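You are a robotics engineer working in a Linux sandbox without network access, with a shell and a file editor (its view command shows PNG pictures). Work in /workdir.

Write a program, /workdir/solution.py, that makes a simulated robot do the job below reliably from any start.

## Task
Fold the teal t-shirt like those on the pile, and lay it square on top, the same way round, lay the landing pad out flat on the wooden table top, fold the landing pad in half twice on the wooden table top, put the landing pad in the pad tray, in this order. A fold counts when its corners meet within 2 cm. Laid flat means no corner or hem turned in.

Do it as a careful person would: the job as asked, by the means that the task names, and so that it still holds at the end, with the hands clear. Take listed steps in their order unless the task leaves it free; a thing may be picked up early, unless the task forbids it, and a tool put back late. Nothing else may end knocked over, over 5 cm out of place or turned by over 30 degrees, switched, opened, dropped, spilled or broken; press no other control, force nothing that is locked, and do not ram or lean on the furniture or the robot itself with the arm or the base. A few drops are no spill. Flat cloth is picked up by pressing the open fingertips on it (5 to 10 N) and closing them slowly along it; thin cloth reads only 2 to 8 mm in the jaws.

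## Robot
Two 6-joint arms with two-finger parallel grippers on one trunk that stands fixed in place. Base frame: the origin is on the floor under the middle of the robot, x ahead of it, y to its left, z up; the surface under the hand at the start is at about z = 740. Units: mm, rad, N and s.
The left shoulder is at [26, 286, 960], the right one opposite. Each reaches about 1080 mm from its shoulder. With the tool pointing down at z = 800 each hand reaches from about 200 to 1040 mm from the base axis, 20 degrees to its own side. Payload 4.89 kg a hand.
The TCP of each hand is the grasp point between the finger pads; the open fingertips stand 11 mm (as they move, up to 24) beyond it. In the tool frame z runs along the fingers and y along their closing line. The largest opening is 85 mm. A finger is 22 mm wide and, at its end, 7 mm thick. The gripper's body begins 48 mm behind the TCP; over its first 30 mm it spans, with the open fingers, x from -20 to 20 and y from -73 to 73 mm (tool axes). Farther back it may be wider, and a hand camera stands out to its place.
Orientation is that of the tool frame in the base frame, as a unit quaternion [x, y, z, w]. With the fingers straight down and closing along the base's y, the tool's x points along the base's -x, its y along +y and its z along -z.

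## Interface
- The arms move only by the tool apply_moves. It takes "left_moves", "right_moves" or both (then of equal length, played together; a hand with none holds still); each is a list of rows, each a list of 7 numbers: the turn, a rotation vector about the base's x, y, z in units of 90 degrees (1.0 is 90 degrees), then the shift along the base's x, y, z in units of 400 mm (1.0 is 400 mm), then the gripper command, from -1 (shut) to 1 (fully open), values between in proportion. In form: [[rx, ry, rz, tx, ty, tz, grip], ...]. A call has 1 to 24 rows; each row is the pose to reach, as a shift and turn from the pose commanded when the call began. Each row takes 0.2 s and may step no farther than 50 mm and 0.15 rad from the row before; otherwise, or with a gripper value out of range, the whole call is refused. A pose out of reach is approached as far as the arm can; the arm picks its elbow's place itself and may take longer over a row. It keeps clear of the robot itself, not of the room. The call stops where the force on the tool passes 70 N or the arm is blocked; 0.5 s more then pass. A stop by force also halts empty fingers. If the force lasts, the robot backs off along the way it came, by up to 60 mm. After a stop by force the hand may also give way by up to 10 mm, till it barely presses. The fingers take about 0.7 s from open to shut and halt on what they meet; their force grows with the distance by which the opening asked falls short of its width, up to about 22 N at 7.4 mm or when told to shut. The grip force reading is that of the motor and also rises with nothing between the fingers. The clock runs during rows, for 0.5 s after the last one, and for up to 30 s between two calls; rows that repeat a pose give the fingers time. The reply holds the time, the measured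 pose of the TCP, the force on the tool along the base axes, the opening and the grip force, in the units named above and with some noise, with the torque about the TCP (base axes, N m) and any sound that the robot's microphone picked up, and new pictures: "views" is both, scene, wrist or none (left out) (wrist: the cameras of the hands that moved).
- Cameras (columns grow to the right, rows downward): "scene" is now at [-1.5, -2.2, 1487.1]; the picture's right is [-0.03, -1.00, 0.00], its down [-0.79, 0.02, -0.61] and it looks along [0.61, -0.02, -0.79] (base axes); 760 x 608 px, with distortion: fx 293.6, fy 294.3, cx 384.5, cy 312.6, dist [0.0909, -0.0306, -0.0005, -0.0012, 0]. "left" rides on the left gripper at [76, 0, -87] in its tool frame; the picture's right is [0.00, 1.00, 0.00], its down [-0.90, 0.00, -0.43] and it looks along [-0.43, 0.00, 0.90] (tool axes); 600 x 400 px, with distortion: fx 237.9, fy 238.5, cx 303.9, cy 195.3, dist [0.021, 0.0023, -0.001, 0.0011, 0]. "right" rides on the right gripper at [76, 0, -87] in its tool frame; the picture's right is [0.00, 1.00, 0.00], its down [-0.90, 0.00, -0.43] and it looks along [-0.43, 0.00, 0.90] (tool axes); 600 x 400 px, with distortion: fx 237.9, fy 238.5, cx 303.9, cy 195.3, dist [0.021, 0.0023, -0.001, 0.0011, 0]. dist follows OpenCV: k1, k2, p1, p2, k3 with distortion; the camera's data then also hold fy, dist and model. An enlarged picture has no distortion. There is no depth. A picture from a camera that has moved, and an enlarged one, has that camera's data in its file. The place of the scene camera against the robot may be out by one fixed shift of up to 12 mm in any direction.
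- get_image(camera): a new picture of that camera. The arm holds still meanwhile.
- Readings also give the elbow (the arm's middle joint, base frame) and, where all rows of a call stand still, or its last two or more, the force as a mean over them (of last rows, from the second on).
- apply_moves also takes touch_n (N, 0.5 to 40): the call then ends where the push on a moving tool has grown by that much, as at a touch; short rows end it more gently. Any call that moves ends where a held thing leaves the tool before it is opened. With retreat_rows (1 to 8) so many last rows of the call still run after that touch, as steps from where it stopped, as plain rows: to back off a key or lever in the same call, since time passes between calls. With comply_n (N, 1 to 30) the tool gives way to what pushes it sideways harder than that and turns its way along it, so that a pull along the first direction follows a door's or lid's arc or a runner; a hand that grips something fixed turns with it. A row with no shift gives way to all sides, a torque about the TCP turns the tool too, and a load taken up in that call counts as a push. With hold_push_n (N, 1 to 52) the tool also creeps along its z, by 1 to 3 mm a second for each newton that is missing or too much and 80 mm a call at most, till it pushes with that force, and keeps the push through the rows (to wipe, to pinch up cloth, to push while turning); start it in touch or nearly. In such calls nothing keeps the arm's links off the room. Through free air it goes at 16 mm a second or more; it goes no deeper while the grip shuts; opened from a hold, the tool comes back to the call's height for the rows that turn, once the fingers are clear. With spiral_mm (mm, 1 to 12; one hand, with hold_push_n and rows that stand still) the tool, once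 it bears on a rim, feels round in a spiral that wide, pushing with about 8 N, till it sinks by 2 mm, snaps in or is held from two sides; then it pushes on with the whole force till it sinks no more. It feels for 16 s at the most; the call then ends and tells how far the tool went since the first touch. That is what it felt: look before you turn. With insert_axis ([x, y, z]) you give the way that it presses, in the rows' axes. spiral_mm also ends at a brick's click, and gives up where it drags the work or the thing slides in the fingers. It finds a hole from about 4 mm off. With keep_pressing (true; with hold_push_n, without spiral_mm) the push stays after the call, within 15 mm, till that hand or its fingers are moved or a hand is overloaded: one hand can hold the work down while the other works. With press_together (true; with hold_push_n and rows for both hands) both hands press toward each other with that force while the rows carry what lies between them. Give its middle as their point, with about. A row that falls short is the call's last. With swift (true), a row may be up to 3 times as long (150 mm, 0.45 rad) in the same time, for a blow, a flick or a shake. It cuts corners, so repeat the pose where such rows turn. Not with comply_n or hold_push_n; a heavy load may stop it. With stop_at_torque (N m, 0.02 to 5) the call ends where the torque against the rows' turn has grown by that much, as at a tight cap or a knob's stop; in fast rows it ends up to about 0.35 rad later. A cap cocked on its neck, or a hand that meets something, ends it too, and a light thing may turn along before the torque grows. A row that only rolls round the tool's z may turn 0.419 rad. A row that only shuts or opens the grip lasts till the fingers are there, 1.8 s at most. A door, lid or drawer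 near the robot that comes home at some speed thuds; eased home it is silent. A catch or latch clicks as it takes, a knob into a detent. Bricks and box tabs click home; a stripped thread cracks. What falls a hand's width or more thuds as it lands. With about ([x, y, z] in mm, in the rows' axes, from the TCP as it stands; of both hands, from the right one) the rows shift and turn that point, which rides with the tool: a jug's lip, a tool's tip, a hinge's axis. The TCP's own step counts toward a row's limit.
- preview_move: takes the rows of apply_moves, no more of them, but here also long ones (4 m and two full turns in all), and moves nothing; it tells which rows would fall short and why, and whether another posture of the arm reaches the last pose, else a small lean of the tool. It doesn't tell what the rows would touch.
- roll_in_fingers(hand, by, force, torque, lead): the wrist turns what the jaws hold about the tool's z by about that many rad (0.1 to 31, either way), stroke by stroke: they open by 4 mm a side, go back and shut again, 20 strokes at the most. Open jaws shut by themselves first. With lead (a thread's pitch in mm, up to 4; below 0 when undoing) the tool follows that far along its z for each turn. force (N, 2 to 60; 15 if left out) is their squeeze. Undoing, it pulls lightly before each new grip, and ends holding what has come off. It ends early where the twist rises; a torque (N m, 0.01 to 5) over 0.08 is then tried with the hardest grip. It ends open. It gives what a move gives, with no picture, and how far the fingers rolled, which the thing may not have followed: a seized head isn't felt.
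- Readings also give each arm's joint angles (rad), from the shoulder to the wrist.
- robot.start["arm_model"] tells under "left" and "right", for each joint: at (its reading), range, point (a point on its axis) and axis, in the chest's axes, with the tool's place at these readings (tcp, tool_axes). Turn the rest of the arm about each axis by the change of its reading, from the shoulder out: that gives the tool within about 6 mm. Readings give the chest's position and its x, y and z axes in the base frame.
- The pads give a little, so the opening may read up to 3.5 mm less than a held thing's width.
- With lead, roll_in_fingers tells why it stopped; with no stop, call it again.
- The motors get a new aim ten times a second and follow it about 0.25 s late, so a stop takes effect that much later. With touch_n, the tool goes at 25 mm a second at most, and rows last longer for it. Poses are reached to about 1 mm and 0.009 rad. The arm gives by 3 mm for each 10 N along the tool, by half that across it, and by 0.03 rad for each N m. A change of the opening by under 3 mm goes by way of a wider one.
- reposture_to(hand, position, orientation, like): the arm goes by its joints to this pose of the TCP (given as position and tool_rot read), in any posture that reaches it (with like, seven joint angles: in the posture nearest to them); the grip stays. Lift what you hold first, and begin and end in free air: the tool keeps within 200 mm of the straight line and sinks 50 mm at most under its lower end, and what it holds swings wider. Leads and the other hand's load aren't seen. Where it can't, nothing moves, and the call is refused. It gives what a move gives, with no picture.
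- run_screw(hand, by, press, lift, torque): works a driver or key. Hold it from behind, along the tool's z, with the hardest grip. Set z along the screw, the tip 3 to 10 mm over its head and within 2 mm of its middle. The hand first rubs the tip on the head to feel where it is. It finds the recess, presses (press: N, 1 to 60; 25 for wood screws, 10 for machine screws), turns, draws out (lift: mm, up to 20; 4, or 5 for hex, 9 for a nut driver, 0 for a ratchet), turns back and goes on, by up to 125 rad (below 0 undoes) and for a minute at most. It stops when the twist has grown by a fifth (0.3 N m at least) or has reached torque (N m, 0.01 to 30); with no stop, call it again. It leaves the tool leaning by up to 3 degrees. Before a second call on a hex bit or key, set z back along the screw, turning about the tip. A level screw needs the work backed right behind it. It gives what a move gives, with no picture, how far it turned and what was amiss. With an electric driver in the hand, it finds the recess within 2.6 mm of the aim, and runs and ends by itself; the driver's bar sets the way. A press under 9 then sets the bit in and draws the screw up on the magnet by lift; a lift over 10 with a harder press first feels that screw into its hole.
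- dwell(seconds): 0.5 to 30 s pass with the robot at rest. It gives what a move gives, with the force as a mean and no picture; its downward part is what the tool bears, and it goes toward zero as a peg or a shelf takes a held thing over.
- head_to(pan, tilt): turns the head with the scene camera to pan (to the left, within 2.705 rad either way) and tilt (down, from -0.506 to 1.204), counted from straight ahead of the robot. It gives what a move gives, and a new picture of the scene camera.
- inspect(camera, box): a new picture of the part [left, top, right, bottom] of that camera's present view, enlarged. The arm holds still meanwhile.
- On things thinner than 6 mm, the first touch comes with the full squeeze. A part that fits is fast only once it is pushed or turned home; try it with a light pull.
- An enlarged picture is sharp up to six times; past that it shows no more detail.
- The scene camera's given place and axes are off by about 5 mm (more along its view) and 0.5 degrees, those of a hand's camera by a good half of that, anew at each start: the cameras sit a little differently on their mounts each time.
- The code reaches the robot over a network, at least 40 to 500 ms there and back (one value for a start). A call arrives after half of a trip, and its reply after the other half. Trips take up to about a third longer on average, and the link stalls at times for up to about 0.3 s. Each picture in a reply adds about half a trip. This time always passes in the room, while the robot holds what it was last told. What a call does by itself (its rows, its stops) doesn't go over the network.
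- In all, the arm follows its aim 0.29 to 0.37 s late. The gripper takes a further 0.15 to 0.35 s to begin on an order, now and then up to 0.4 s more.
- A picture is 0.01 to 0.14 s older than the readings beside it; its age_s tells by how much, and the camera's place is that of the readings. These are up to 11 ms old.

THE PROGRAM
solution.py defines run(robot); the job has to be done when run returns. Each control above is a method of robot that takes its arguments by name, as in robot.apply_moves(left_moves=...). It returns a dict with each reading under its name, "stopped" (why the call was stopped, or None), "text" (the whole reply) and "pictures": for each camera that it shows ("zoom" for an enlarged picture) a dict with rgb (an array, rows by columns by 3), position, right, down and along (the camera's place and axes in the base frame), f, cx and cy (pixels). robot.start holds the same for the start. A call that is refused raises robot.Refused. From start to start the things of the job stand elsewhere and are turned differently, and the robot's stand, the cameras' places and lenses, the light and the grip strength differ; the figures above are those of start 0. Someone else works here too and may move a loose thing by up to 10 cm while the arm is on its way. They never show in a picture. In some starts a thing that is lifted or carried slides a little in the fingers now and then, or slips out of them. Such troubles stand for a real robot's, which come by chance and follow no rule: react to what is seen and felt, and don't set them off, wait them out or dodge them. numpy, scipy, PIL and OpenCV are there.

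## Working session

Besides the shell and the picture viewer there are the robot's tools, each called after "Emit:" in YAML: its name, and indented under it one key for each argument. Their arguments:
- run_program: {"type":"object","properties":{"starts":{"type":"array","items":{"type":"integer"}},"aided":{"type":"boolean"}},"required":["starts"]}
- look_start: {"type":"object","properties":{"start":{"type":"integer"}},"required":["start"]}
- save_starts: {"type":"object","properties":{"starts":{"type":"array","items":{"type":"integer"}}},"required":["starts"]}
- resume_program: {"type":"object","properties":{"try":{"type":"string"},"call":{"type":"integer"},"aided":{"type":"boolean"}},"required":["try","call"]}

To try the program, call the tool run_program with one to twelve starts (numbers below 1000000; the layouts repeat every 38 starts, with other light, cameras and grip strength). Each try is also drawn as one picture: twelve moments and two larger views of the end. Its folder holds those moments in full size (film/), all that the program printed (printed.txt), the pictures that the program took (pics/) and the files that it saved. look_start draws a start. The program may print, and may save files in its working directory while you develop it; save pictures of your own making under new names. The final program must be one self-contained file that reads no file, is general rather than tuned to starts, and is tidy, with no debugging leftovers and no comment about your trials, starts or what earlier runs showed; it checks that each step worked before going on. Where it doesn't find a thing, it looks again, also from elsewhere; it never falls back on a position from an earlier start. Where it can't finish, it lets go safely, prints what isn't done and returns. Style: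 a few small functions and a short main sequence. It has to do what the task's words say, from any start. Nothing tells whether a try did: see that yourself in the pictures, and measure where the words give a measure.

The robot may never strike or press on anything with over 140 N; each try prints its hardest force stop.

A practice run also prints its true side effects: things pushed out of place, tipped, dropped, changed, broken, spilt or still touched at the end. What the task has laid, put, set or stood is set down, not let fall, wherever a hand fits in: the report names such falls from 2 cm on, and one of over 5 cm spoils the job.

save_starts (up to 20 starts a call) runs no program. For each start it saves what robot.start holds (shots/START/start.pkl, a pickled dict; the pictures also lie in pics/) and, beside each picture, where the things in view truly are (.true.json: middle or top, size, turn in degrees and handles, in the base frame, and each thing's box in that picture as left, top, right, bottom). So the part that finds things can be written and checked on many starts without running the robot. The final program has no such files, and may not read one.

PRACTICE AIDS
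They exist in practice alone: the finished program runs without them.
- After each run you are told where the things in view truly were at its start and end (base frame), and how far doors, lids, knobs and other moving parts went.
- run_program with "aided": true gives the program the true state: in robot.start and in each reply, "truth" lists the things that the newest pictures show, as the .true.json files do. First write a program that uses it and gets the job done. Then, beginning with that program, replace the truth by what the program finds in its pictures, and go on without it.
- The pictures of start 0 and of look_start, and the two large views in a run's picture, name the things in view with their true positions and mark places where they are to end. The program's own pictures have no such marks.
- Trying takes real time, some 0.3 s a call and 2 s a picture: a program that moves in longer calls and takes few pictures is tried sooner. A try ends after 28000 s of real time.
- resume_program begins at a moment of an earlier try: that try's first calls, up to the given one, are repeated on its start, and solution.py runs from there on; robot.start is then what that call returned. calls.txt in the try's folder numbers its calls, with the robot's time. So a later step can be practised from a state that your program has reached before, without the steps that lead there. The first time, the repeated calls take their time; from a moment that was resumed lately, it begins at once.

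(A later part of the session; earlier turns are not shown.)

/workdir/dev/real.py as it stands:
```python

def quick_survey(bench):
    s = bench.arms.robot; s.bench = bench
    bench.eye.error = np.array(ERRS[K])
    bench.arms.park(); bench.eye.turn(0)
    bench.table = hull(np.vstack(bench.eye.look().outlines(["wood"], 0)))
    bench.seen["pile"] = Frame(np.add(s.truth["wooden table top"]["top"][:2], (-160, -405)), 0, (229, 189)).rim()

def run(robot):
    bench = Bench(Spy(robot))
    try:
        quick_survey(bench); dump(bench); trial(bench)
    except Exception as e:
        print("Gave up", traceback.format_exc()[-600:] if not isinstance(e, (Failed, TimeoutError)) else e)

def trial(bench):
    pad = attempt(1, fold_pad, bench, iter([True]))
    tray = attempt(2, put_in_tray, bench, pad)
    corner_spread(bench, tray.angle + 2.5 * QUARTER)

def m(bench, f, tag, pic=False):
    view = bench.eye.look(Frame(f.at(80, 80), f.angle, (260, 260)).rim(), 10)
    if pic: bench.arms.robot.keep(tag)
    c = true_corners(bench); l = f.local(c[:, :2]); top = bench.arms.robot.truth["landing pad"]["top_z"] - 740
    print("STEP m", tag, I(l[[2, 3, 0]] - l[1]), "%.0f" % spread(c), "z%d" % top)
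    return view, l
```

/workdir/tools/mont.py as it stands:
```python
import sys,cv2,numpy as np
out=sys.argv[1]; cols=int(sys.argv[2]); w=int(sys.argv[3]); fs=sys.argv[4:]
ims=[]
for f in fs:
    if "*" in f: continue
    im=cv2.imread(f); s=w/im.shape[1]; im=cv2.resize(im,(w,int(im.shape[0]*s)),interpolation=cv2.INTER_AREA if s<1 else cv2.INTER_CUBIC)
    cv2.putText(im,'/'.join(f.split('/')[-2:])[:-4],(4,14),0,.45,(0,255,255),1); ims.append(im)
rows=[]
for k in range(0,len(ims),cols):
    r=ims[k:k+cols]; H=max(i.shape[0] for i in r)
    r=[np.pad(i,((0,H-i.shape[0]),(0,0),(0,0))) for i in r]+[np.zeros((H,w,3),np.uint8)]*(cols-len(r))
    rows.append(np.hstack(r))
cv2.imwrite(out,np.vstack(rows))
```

```bash
cd /workdir; ls tools dev; cat tools/m.sh tools/steps.sh tools/pb.sh tools/rb.sh
```

```text
dev:
base.py
dbg.py
e1.py
e10.py
e2.py
e3.py
e4.py
e5.py
e6.py
e7.py
e8.py
e9.py
errs.py
ident.py
once.py
padonly.py
quick.py
real.py
res.py
spy.py
v14.py
v16.py
v17.py
v18.py
v19.py
v20.py
v21.py
v22.py
v23.py
v24.py
v25.py
v26.py
v31.py
v36.py
v40.py
v41.py
v42.py
v43.py
v45.py
v46.py
v49.py
v50.py
v51.py
v57.py
v58.py
v59.py
v60.py
x.py

tools:
build.sh
calchk.py
crop.py
ed.py
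errs.py
feas.py
fitarm.py
flat.py
grips.py
hang.py
last.sh
layers.py
lib.py
m.sh
mont.py
pad.sh
pb.sh
plan.py
plan2.py
plan3.py
probe.py
probe2.py
qb.sh
rb.sh
starts.py
starts2.py
steps.sh
sub.py
toptest.py
tow.py
tow2.py
trace.py
traypos.py
vis.py
#!/bin/sh
cd /workdir; for d in runs/$1_*; do printf "%s " ${d#*start}; grep -E "^(STEP (m |lay_flat.*FAIL|put_in)|VAR|Gave|   !|[A-Za-z]*Error)" $d/log.txt | sed -E "s/^STEP m //; s/^STEP lay_flat.*/flatFAIL/; s/^STEP put_in_tray.* up/TRAY/; s/ top [0-9]+ open [0-9.]+//; s/^VAR //; s/'//g; s/\],\[/ /g; s/\[\[/(/; s/\]\]/)/; s/, /,/g; s/: /:/g; s/ +$//" | cut -c1-150 | tr '\n' ';'; echo; done; date
#!/bin/sh
# steps.sh RUN [pattern]
cd /workdir; for d in runs/$1_*; do echo "== ${d#*start} L$(( ${d#*start} % 38 ))"; grep -E "^(STEP (${2:-.})|VAR|Gave|   !|[A-Za-z]*Error)" $d/log.txt | sed -E 's/^STEP //; s/t=[0-9]+ \[[-0-9,]*\] [-0-9.]* //; s/size \[0,0\] //; s/ ok$//; s/; the commanded.*//; s/ \(the readings.*//; /^(corner_stack|take_d)/s/ top [0-9]+ open [0-9.]+//; s/^corner_stack/ cs/' | cut -c1-170; done
#!/bin/sh
cd /workdir && tools/build.sh dev/spy.py dev/padonly.py dev/errs.py dev/real.py "$@"; date
#!/bin/sh
cd /workdir && tools/build.sh dev/spy.py dev/padonly.py dev/errs.py dev/res.py "$@"; date
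```

```bash
cd /workdir; ls runs | tail -14; ls runs/068*117* | head; cut -c1-220 runs/068*117*/printed.txt | head -80
```

```text
067_start91
067_start98
068_start104
068_start114
068_start117
068_start140
068_start77
068_start78
068_start80
068_start83
068_start84
068_start89
068_start91
068_start98
01_hang_out.pkl
01_hang_out.png
02_hang_out.pkl
02_hang_out.png
03_hang_out.pkl
03_hang_out.png
04_hang_out.pkl
04_hang_out.png
05_hang_out.pkl
05_hang_out.png
```

```bash
cd /workdir; ls runs/068_start117/ runs/068_start117/film; cut -c1-250 runs/068_start117/log.txt | grep -n -E "STEP|!|hang_out|spread|force" | head -60; cat dev/spy.py
```

```text
runs/068_start117/:
01_hang_out.pkl
01_hang_out.png
02_hang_out.pkl
02_hang_out.png
03_hang_out.pkl
03_hang_out.png
04_hang_out.pkl
04_hang_out.png
05_hang_out.pkl
05_hang_out.png
06_lay_flat.pkl
06_lay_flat.png
07_fold_once.pkl
07_fold_once.png
08_fold_again.pkl
08_fold_again.png
09_even_corners.pkl
09_even_corners.png
10_put_in_tray.pkl
10_put_in_tray.png
calls.txt
film
film.png
log.txt
pics
printed.txt
solution.py

runs/068_start117/film:
00_0s.png
01_30s.png
02_53s.png
03_77s.png
04_94s.png
05_123s.png
06_147s.png
07_191s.png
08_231s.png
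09_289s.png
10_344s.png
11_424s.png
13:BEGIN hang_out #13
39:STEP hang_out t=65 [579,-121] -0.03 size [386,379] sides [353,381,377,361] diag [535,505] turn -0.1 top 12 open 1.00 ok
48:BEGIN hang_out #45
53:   ! call 52 stopped in row 1 (right hand): the force on the tool passed its limit at 70 N (the readings are from after the stop); the commanded pose is now the measured one
74:STEP hang_out t=123 [586,-126] -0.03 size [385,377] sides [357,381,374,360] diag [534,506] turn -0.1 top 12 open 1.00 ok
82:BEGIN hang_out #77
85:   ! call 83 stopped in row 7 (right hand): the force on the tool passed its limit at 70 N (the readings are from after the stop); the commanded pose is now the measured one
108:STEP hang_out t=180 [588,-127] -0.02 size [386,378] sides [356,380,374,361] diag [535,504] turn -0.1 top 11 open 1.00 ok
115:BEGIN hang_out #109
118:   ! call 115 stopped in row 7 (right hand): the force on the tool passed its limit at 70 N (the readings are from after the stop); the commanded pose is now the measured one
142:STEP hang_out t=237 [588,-125] -0.03 size [386,378] sides [357,381,373,361] diag [536,503] turn -0.1 top 11 open 1.00 ok
149:BEGIN hang_out #141
152:   ! call 147 stopped in row 7 (right hand): the force on the tool passed its limit at 70 N (the readings are from after the stop); the commanded pose is now the measured one
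175:STEP hang_out t=294 [590,-123] -0.01 size [386,380] sides [372,381,374,367] diag [537,520] turn -0.0 top 11 open 1.00 ok
182:STEP lay_flat t=310 [562,-123] -0.01 size [385,381] sides [372,380,376,368] diag [536,522] turn -0.0 top 11 open 1.00 ok
200:STEP fold_once t=344 [560,-30] 0.87 size [380,190] pairs [16,-4] [2,16] max 20 top 26 open 0.54 ok
201:STEP m [16,-4] [2,16]
207:STEP m [-4,-12] c1[3,12] [[-3,-15],[11,-25],[-8,-26]]
214:STEP fold_again t=366 [506,-224] 0.87 size [0,0] up [[-3,-15],[1,-16],[-25,-12]] max 28 top 35 open 0.28 ok
215:STEP m free [[-3,-15],[1,-16],[-25,-12]] 28 z35
228:STEP even_corners t=409 [506,-224] 0.87 size [0,0] up [[-3,-15],[-1,-16],[-2,-27]] max 27 top 37 open 0.27 ok
229:STEP m t [[-3,-15],[-1,-16],[-2,-27]] 27 z37
237:STEP put_in_tray t=424 [870,256] 0.02 size [290,268] up [[1,-14],[5,-13],[15,-22]] max 27 top 76 open 0.21 FAIL budget


import pickle, time, sys, os, re, traceback
T0 = time.time(); BUDGET = 9999
STD = ("time_s", "left_", "right_", "chest", "head", "left joints", "right joints", "stops so far")
np.set_printoptions(suppress=True, precision=2, linewidth=200)
I = lambda v: str(np.round(v).astype(int).tolist()).replace(" ", "")
_m = re.search(r"start(\d+)", os.getcwd()); K = int(_m.group(1)) if _m else 0


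class Spy:
    def __init__(s, robot):
        s.r = robot; s.start = robot.start; s.Refused = robot.Refused; s.truth = {}; s.n = 0; s.calls = 0; s.last = robot.start; s.zoom = None
        sys.stdout = open("log.txt", "w", buffering=1)
        s.note(robot.start)

    def note(s, r):
        t = r.get("truth") or []
        for o in t if isinstance(t, list) else t.get("things", []):
            if o["name"].startswith("folded") and o["centre"][2] < 760: continue
            s.truth.setdefault(o["name"], {}).update(o)
            old = s.truth.get("_" + o["name"])
            if "corners" in o and (old is None or np.abs(np.array(old) - o["own_corners"]).max() > 2):
                s.truth["_" + o["name"]] = o["own_corners"]
                print("    TRUE", o["name"][:4], str([o["own_corners"], o.get("neck"), o["top_z"], o["lies_open"]]).replace(".0,", ",").replace(".0]", "]").replace(" ", ""))

    def __getattr__(s, name):
        def call(**kw):
            if s.last["time_s"] - s.start["time_s"] > BUDGET: raise TimeoutError("budget")
            r = getattr(s.r, name)(**kw)
            s.calls += 1
            if name == "apply_moves":
                s.last = r
                for l in r["text"].split("\n"):
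                    if not l.startswith(STD): print("   ! call", s.calls, l[:200])
                s.say("   hold" if "hold_push_n" in kw else "      ")
            s.zoom = r.get("pictures", {}).get("zoom", s.zoom)
            s.note(r)
            return r
        return call

    def say(s, tag=""):
        L = s.last
        print(tag, "#%d t=%.0f w=%.0f" % (s.calls, L["time_s"], time.time() - T0), *["%s %s F%s o%.1f g%.0f" % (h[0], I(L[h + "_position"]), I(L[h + "_wrist_force"]), L[h + "_opening"], L[h + "_grip_force"]) for h in HANDS])

    def keep(s, name):
        s.n += 1
        name = "%02d_%s" % (s.n, name)
        pickle.dump({**s.zoom, "truth": s.truth, "error": s.bench.eye.error}, open(name + ".pkl", "wb"))
        cv2.imwrite(name + ".png", s.zoom["rgb"][:, :, ::-1])


FITS = []
_fitted = Frame.fitted.__func__
def _fit(cls, outline, near):
    FITS.append(_fitted(cls, outline, near)); return FITS[-1]
Frame.fitted = classmethod(_fit)


def spread(c3):
    d = np.linalg.norm(c3[:, None] - c3, axis=2)
    return d.max() if d.max() < 250 else np.sort(d)[:, 1].max()


def watched(step):
    def inner(bench, *a, **k):
        s = bench.arms.robot; s.bench = bench; name = step.__name__; verdict = "ok"; out = None
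        print("BEGIN", name, "#%d" % s.calls)
        try:
            out = step(bench, *a, **k)
            return out
        except Exception as e:
            verdict = "FAIL " + str(e); raise
        finally:
            if name in ("draw_out", "shake_out", "hang_out") and verdict == "ok": Frame.fitted(bench.find("pad", 2), 0)
            if name == "fold_once" and verdict == "ok": bench.eye.look(out.rim()); FITS.append(out.turned(1))
            s.keep(name)
            f = FITS[-1] if FITS else Frame((0, 0), 0); t = ""
            shirt = name in SHIRT_STEPS
            o = s.truth.get("teal t-shirt" if shirt else "landing pad")
            if name == "fold_again" and out: f = out
            if name == "even_corners": f = a[0]
            if name == "corner_spread" and out is not None: t = "apart %.0f " % out
            if o and name != "survey":
                c3 = np.array(o["own_corners"]); c = f.local(c3[:, :2])
                if shirt: t = "corners %s neck %s" % (I(c), I(f.local(o["neck"][:2])))
                elif name in ("lay_flat", "draw_out", "hang_out", "shake_out"): t = "sides " + I(np.linalg.norm(c - np.roll(c, 1, 0), axis=1)) + " diag " + I(np.linalg.norm(c[:2] - c[2:], axis=1)) + " turn %.1f" % heading((c3[3] - c3[0])[:2])
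                elif name == "fold_once": t = "pairs %s %s max %.0f" % (I(c[0] - c[3]), I(c[1] - c[2]), spread(c3))
                elif name == "corner_stack": t += "true %s z %s max %.0f" % (I(c[[1, 2, 3, 0]]), I(c3[[1, 2, 3, 0], 2] - 740), spread(c3))
                elif name == "take_doubled": t = "centres top %.1f bottom %.1f" % (c[:2, 0].mean(), c[2:, 0].mean())
                else: t += "up %s max %.0f" % (I(c[[2, 3, 0]] - c[1]), spread(c3))
                t += " top %d open %.2f" % (o["top_z"] - 740, o["lies_open"])
            if o and name in ("survey", "stack"): t += " pile " + I(f.local(s.truth["folded teal t-shirt"]["centre"][:2]))
            print("STEP", name, "t=%.0f" % s.last["time_s"], I(f.centre), "%.2f" % f.angle, "size", I(f.size), t, verdict)
    inner.__name__ = step.__name__
    return inner


SHIRT_STEPS = ("survey", "fold_sides", "fold_across", "stack")
for _n in SHIRT_STEPS + ("hang_out", "draw_out", "shake_out", "lay_flat", "fold_once", "fold_again", "corner_spread", "even_corners", "put_in_tray"): globals()[_n] = watched(globals()[_n])
_run = run
def run(robot):
    try: _run(Spy(robot))
    except Exception: print("Gave up", traceback.format_exc()[-400:].replace("\n", "|"))
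```

View /workdir/my/m3.png

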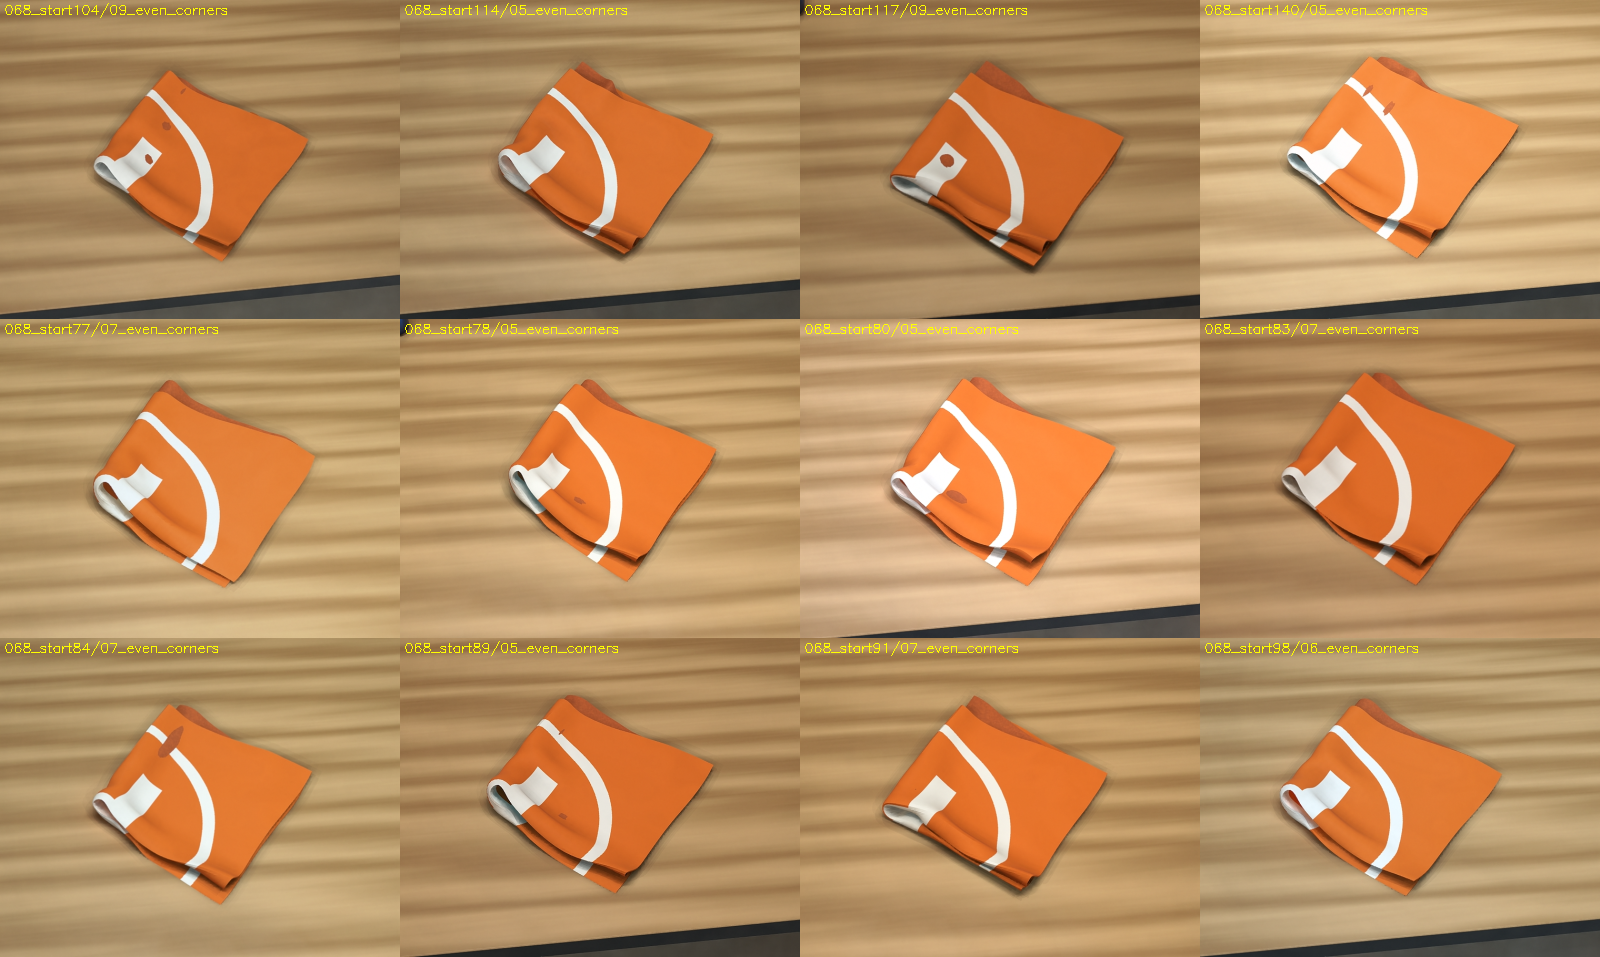

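```bash
cd /workdir; sed -n 13,110p runs/068_start117/log.txt | cut -c1-190; python3 tools/mont.py my/m1.png 3 500 runs/068_start117/0[1-6]*.png
```

```text
BEGIN hang_out #13
       #16 t=30 w=120 l [628,432,831] F[2,-1,0] o48.1 g0 r [664,118,833] F[-1,1,0] o48.0 g0
       #18 t=32 w=123 l [628,433,763] F[0,0,-1] o48.1 g0 r [663,120,763] F[0,2,2] o48.3 g0
   hold #19 t=34 w=130 l [631,410,766] F[-1,0,11] o3.7 g14 r [661,144,766] F[0,2,11] o2.7 g17
    TRUE land [[[308,444,707],[319,63,740],[681,145,741],[648,432,741]],None,759,0.92]
       #20 t=36 w=134 l [631,410,766] F[0,0,9] o3.7 g14 r [661,144,766] F[-2,2,8] o2.7 g17
       #21 t=38 w=139 l [631,410,819] F[0,-1,0] o2.9 g8 r [661,141,820] F[0,1,0] o2.7 g16
    TRUE land [[[302,443,724],[332,62,741],[681,143,795],[648,421,778]],None,811,0.91]
       #22 t=39 w=143 l [630,415,824] F[0,-6,0] o2.9 g9 r [659,139,824] F[0,7,-1] o2.7 g18
    TRUE land [[[304,444,728],[332,63,741],[680,140,799],[647,426,783]],None,816,0.91]
       #23 t=45 w=159 l [417,124,1225] F[0,-6,0] o2.9 g8 r [426,-152,1221] F[0,6,0] o2.7 g18
    TRUE land [[[382,158,857],[374,-218,891],[447,-152,1196],[437,127,1182]],None,1217,0.17]
       #24 t=47 w=165 l [341,18,1224] F[0,-5,-1] o2.9 g8 r [338,-257,1224] F[0,5,-1] o2.7 g17
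    TRUE land [[[323,49,855],[301,-327,894],[359,-258,1199],[361,20,1181]],None,1216,0.15]
       #25 t=53 w=179 l [628,16,852] F[0,-3,0] o2.9 g8 r [633,-258,855] F[0,3,0] o2.7 g16
    TRUE land [[[327,50,741],[361,-330,741],[653,-258,830],[648,23,810]],None,846,0.81]
       #26 t=55 w=185 l [720,17,776] F[0,-1,-1] o2.9 g8 r [720,-255,775] F[0,2,0] o2.7 g17
    TRUE land [[[380,79,741],[374,-304,741],[740,-256,750],[727,26,741]],None,768,0.95]
       #27 t=56 w=188 l [720,18,768] F[-1,-1,5] o2.9 g8 r [719,-256,766] F[0,3,0] o2.7 g17
    TRUE land [[[381,80,741],[374,-303,741],[740,-256,742],[725,27,741]],None,760,0.95]
   hold #28 t=59 w=195 l [740,44,761] F[-1,-1,6] o54.6 g2 r [741,-282,762] F[-1,0,5] o54.3 g1
    TRUE land [[[389,75,741],[389,-306,741],[765,-307,741],[741,56,741]],None,753,1]
       #29 t=60 w=197 l [740,44,761] F[-3,-1,5] o54.6 g2 r [741,-282,762] F[-2,1,5] o54.3 g1
       #30 t=61 w=199 l [740,45,799] F[0,0,1] o53.9 g0 r [740,-282,800] F[0,0,0] o54.2 g0
    TRUE land [[[389,75,741],[389,-306,741],[766,-304,741],[741,56,741]],None,752,1]
       #31 t=65 w=202 l [560,582,1064] F[0,0,0] o0.0 g34 r [560,-679,1062] F[-1,0,0] o0.0 g36
STEP hang_out t=65 [579,-121] -0.03 size [386,379] sides [353,381,377,361] diag [535,505] turn -0.1 top 12 open 1.00 ok
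       #36 t=71 w=214 l [762,22,831] F[0,0,0] o0.0 g34 r [753,-290,834] F[0,-1,-1] o0.0 g36
       #38 t=73 w=217 l [764,23,768] F[1,0,0] o0.0 g35 r [752,-294,766] F[0,0,1] o0.0 g35
    TRUE land [[[389,75,741],[389,-306,741],[765,-304,741],[742,59,741]],None,751,1]
   hold #39 t=77 w=229 l [793,35,765] F[-2,-5,6] o0.0 g35 r [781,-306,765] F[-2,4,4] o0.0 g35
    TRUE land [[[416,73,741],[415,-307,741],[792,-310,740],[766,65,742]],None,756,1]
       #40 t=78 w=232 l [793,37,814] F[0,1,-1] o0.0 g35 r [781,-307,814] F[0,0,0] o0.0 g36
    TRUE land [[[416,73,741],[418,-308,741],[793,-302,741],[769,64,741]],None,753,1]
       #41 t=82 w=237 l [563,580,1063] F[0,0,0] o0.0 g34 r [561,-678,1066] F[0,-1,0] o0.0 g36
BEGIN hang_out #45
       #48 t=88 w=255 l [428,39,831] F[0,0,0] o48.5 g0 r [429,-274,828] F[0,0,0] o48.1 g0
       #50 t=90 w=259 l [430,39,763] F[-1,0,2] o48.5 g0 r [432,-272,763] F[0,-1,2] o48.1 g0
   hold #51 t=93 w=266 l [430,16,766] F[0,-1,3] o2.2 g44 r [433,-249,765] F[-25,-2,80] o2.8 g12
    TRUE land [[[417,32,741],[419,-267,741],[788,-305,741],[769,64,741]],None,759,0.94]
   ! call 52 stopped in row 1 (right hand): the force on the tool passed its limit at 70 N (the readings are from after the stop); the commanded pose is now the measured one
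       #52 t=94 w=268 l [431,16,766] F[0,0,4] o2.2 g44 r [433,-249,766] F[-1,0,2] o2.8 g12
       #53 t=96 w=272 l [431,18,824] F[1,0,0] o2.2 g44 r [430,-250,823] F[1,1,-1] o2.8 g13
    TRUE land [[[417,26,783],[416,-256,781],[775,-301,741],[753,60,741]],None,817,0.91]
       #54 t=97 w=275 l [430,21,824] F[0,-7,0] o2.2 g44 r [432,-254,825] F[0,6,0] o2.8 g12
    TRUE land [[[416,29,782],[418,-260,782],[775,-301,741],[752,60,741]],None,818,0.9]
       #55 t=103 w=295 l [752,21,1222] F[0,-3,0] o2.2 g44 r [756,-256,1223] F[0,4,0] o2.8 g12
    TRUE land [[[749,20,1176],[746,-261,1179],[831,-300,889],[810,59,907]],None,1220,0.21]
       #56 t=105 w=303 l [803,21,1223] F[0,-3,0] o2.2 g44 r [808,-257,1225] F[1,2,-1] o2.8 g12
    TRUE land [[[804,18,1178],[799,-262,1180],[850,-298,887],[823,62,912]],None,1223,0.14]
       #57 t=110 w=319 l [518,15,854] F[-1,-1,0] o2.2 g44 r [518,-257,852] F[0,1,0] o2.8 g12
    TRUE land [[[505,20,811],[504,-263,809],[835,-307,741],[782,49,741]],None,847,0.8]
       #58 t=112 w=326 l [430,17,777] F[-1,-2,3] o2.2 g44 r [430,-255,776] F[0,2,1] o2.8 g12
    TRUE land [[[426,17,741],[416,-271,741],[785,-312,741],[765,52,741]],None,769,0.93]
       #59 t=113 w=329 l [430,16,766] F[-1,-2,3] o2.2 g44 r [431,-255,766] F[0,1,0] o2.8 g12
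    TRUE land [[[418,34,741],[417,-274,741],[785,-311,741],[759,54,741]],None,760,0.94]
   hold #60 t=116 w=338 l [410,44,762] F[2,-1,6] o54.6 g1 r [409,-282,762] F[0,2,3] o55.0 g1
    TRUE land [[[399,74,740],[397,-308,741],[771,-309,741],[754,51,741]],None,752,1]
       #61 t=117 w=340 l [410,44,762] F[2,-1,4] o54.6 g1 r [409,-282,762] F[2,2,3] o55.0 g1
       #62 t=118 w=343 l [409,44,800] F[0,1,-1] o54.4 g0 r [409,-282,802] F[0,0,1] o54.4 g0
       #63 t=123 w=352 l [560,579,1064] F[1,-1,0] o0.2 g32 r [561,-681,1063] F[-1,0,-1] o0.0 g35
STEP hang_out t=123 [586,-126] -0.03 size [385,377] sides [357,381,374,360] diag [534,506] turn -0.1 top 12 open 1.00 ok
       #68 t=128 w=367 l [408,59,832] F[1,0,0] o0.2 g33 r [406,-290,832] F[0,-1,0] o0.0 g36
       #70 t=130 w=372 l [406,58,767] F[0,0,-1] o0.2 g32 r [407,-292,766] F[-1,0,0] o0.0 g35
   hold #71 t=134 w=388 l [380,61,766] F[2,-1,4] o0.2 g33 r [378,-294,766] F[2,2,6] o0.0 g35
    TRUE land [[[371,75,741],[369,-310,741],[744,-309,741],[726,52,741]],None,751,1]
       #72 t=135 w=391 l [378,61,815] F[0,0,0] o0.2 g33 r [376,-295,814] F[1,0,0] o0.0 g36
    TRUE land [[[371,73,743],[368,-307,742],[744,-309,741],[726,52,741]],None,751,1]
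       #73 t=139 w=398 l [560,580,1062] F[0,0,0] o0.2 g32 r [560,-681,1063] F[-1,0,1] o0.0 g35
BEGIN hang_out #77
       #80 t=145 w=414 l [384,40,832] F[1,0,0] o48.2 g0 r [382,-271,833] F[1,1,1] o48.2 g0
       #82 t=147 w=417 l [385,39,763] F[-1,0,2] o48.2 g0 r [382,-272,763] F[0,-1,4] o48.2 g0
   ! call 83 stopped in row 7 (right hand): the force on the tool passed its limit at 70 N (the readings are from after the stop); the commanded pose is now the measured one
   hold #83 t=150 w=426 l [385,16,766] F[-3,0,7] o9.7 g0 r [383,-249,766] F[0,1,2] o2.3 g44
    TRUE land [[[371,30,740],[371,-268,741],[739,-313,741],[722,53,741]],None,759,0.94]
       #84 t=151 w=431 l [385,15,767] F[0,0,0] o2.9 g12 r [383,-249,766] F[0,0,1] o2.3 g44
       #85 t=153 w=438 l [384,18,822] F[0,0,0] o2.9 g12 r [382,-248,826] F[-1,0,0] o2.3 g44
    TRUE land [[[370,25,780],[370,-254,783],[726,-310,741],[709,53,741]],None,818,0.91]
       #86 t=154 w=443 l [384,21,825] F[0,-6,0] o2.9 g12 r [382,-254,823] F[0,7,0] o2.3 g43
    TRUE land [[[370,28,783],[369,-260,781],[725,-309,741],[706,53,741]],None,817,0.92]
       #87 t=160 w=464 l [724,20,1224] F[0,-3,-1] o2.9 g12 r [728,-256,1225] F[0,4,0] o2.3 g44
    TRUE land [[[720,23,1179],[719,-262,1182],[812,-305,891],[787,56,906]],None,1221,0.23]
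       #88 t=162 w=473 l [803,20,1223] F[0,-3,0] o2.9 g12 r [809,-257,1223] F[0,3,0] o2.3 g44
    TRUE land [[[803,21,1178],[802,-263,1180],[868,-301,887],[836,60,907]],None,1222,0.15]
       #89 t=168 w=496 l [518,15,852] F[-1,-1,0] o2.9 g12 r [515,-256,852] F[0,0,0] o2.3 g44
    TRUE land [[[505,20,809],[503,-263,810],[830,-314,741],[793,47,741]],None,845,0.82]
       #90 t=169 w=504 l [430,16,776] F[0,-3,1] o2.9 g12 r [432,-256,777] F[0,3,-1] o2.3 g44
    TRUE land [[[427,20,741],[420,-272,741],[788,-313,741],[768,51,741]],None,770,0.94]
       #91 t=171 w=509 l [431,16,766] F[0,-2,2] o2.9 g12 r [433,-256,766] F[-1,3,2] o2.3 g44
    TRUE land [[[419,33,741],[421,-275,741],[788,-313,741],[768,51,741]],None,760,0.94]
   hold #92 t=173 w=519 l [410,42,762] F[2,-2,4] o54.5 g2 r [412,-283,761] F[1,2,5] o55.3 g2
    TRUE land [[[398,72,741],[401,-311,741],[774,-310,741],[754,50,741]],None,751,1]
       #93 t=174 w=522 l [410,42,762] F[2,-2,5] o54.5 g1 r [412,-283,761] F[2,2,6] o55.3 g2
       #94 t=176 w=525 l [408,43,800] F[0,-1,0] o53.7 g0 r [412,-285,800] F[0,0,1] o54.6 g0
       #95 t=180 w=531 l [560,579,1062] F[1,0,0] o0.2 g32 r [557,-683,1064] F[0,-1,0] o0.0 g36
STEP hang_out t=180 [588,-127] -0.02 size [386,378] sides [356,380,374,361] diag [535,504] turn -0.1 top 11 open 1.00 ok
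       #100 t=185 w=545 l [410,59,836] F[0,0,0] o0.2 g32 r [414,-294,831] F[1,-1,-1] o0.0 g36
       #102 t=187 w=549 l [409,60,766] F[0,0,0] o0.2 g32 r [411,-296,767] F[0,0,0] o0.0 g36
```

View /workdir/my/m1.png

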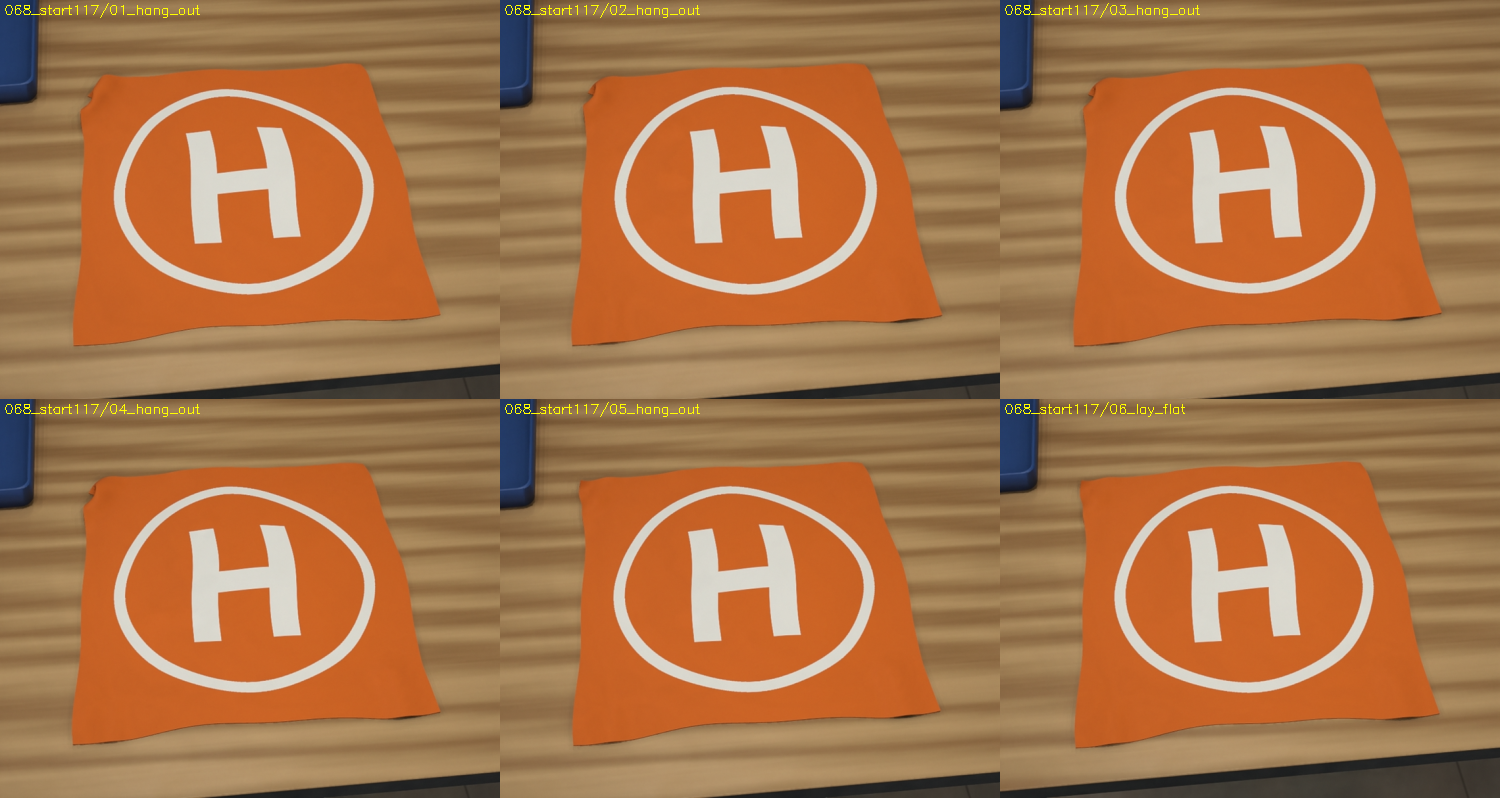

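```bash
cd /workdir; cat runs/068_start117/printed.txt | head -5; grep -l "passed its limit" runs/0[5-6]*/log.txt | while read f; do echo -n "$f: "; grep -c "passed its limit" $f; done; ls runs/068_start117/pics | head -8; sed -n 1,12p runs/068_start117/log.txt | cut -c1-200; grep -h -o -E "hold.*F\[-?[0-9]+,-?[0-9]+,([3-9][0-9]|1[0-9][0-9])\].*" runs/06*/log.txt | cut -c1-150
```

```text
runs/055_start737/log.txt: 1
runs/056_start723/log.txt: 1
runs/056_start728/log.txt: 1
runs/056_start732/log.txt: 1
runs/057_start92/log.txt: 1
runs/058_start92/log.txt: 1
runs/059_start92/log.txt: 1
runs/060_start76/log.txt: 1
runs/060_start92/log.txt: 1
runs/061_start76/log.txt: 1
runs/061_start92/log.txt: 1
runs/062_start77/log.txt: 1
runs/062_start92/log.txt: 1
runs/063_start76/log.txt: 1
runs/064_start84/log.txt: 1
runs/065_start1027/log.txt: 1
runs/066_start77/log.txt: 1
runs/066_start91/log.txt: 1
runs/067_start77/log.txt: 1
runs/068_start117/log.txt: 4
runs/068_start77/log.txt: 1
000_left.json
000_left.png
000_right.json
000_right.png
000_scene.json
000_scene.png
002_scene.json
002_scene.png
    TRUE teal [[[375,17,742],[375,-316,742],[721,-402,743],[721,102,743]],[809,-150,742],748,1]
    TRUE land [[[313,435,686],[313,56,731],[686,92,748],[644,471,741]],None,748,1]
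       #1 t=4 w=5 l [561,581,1065] F[-1,0,0] o0.1 g23 r [560,-679,1063] F[-1,0,0] o0.0 g32
       #6 t=11 w=19 l [561,581,1065] F[0,0,0] o0.1 g24 r [600,-151,767] F[1,0,0] o48.4 g0
   hold #7 t=15 w=54 l [561,581,1065] F[1,-1,1] o0.1 g24 r [601,-151,766] F[1,2,8] o3.1 g44
    TRUE teal [[[391,13,742],[390,-314,742],[702,-388,743],[701,85,742]],[808,-151,757],765,0.95]
    TRUE land [[[313,435,686],[313,56,731],[687,92,741],[644,471,741]],None,746,1]
       #8 t=20 w=99 l [561,581,1065] F[0,0,-1] o0.1 g24 r [546,-755,1060] F[0,0,-1] o60.3 g0
    TRUE teal [[[473,-756,742],[468,-841,742],[558,-865,741],[550,-728,741]],[596,-704,742],887,0.2]
VAR (0.6, 0.4, 0.2)
BEGIN lay_flat #8
       #9 t=22 w=104 l [560,579,1064] F[0,0,0] o0.1 g23 r [559,-679,1063] F[0,0,0] o0.1 g35
hold #19 t=41 w=121 l [567,374,765] F[-9,0,30] o3.4 g6 r [564,112,766] F[1,-3,10] o3.1 g8
hold #51 t=93 w=266 l [430,16,766] F[0,-1,3] o2.2 g44 r [433,-249,765] F[-25,-2,80] o2.8 g12
```

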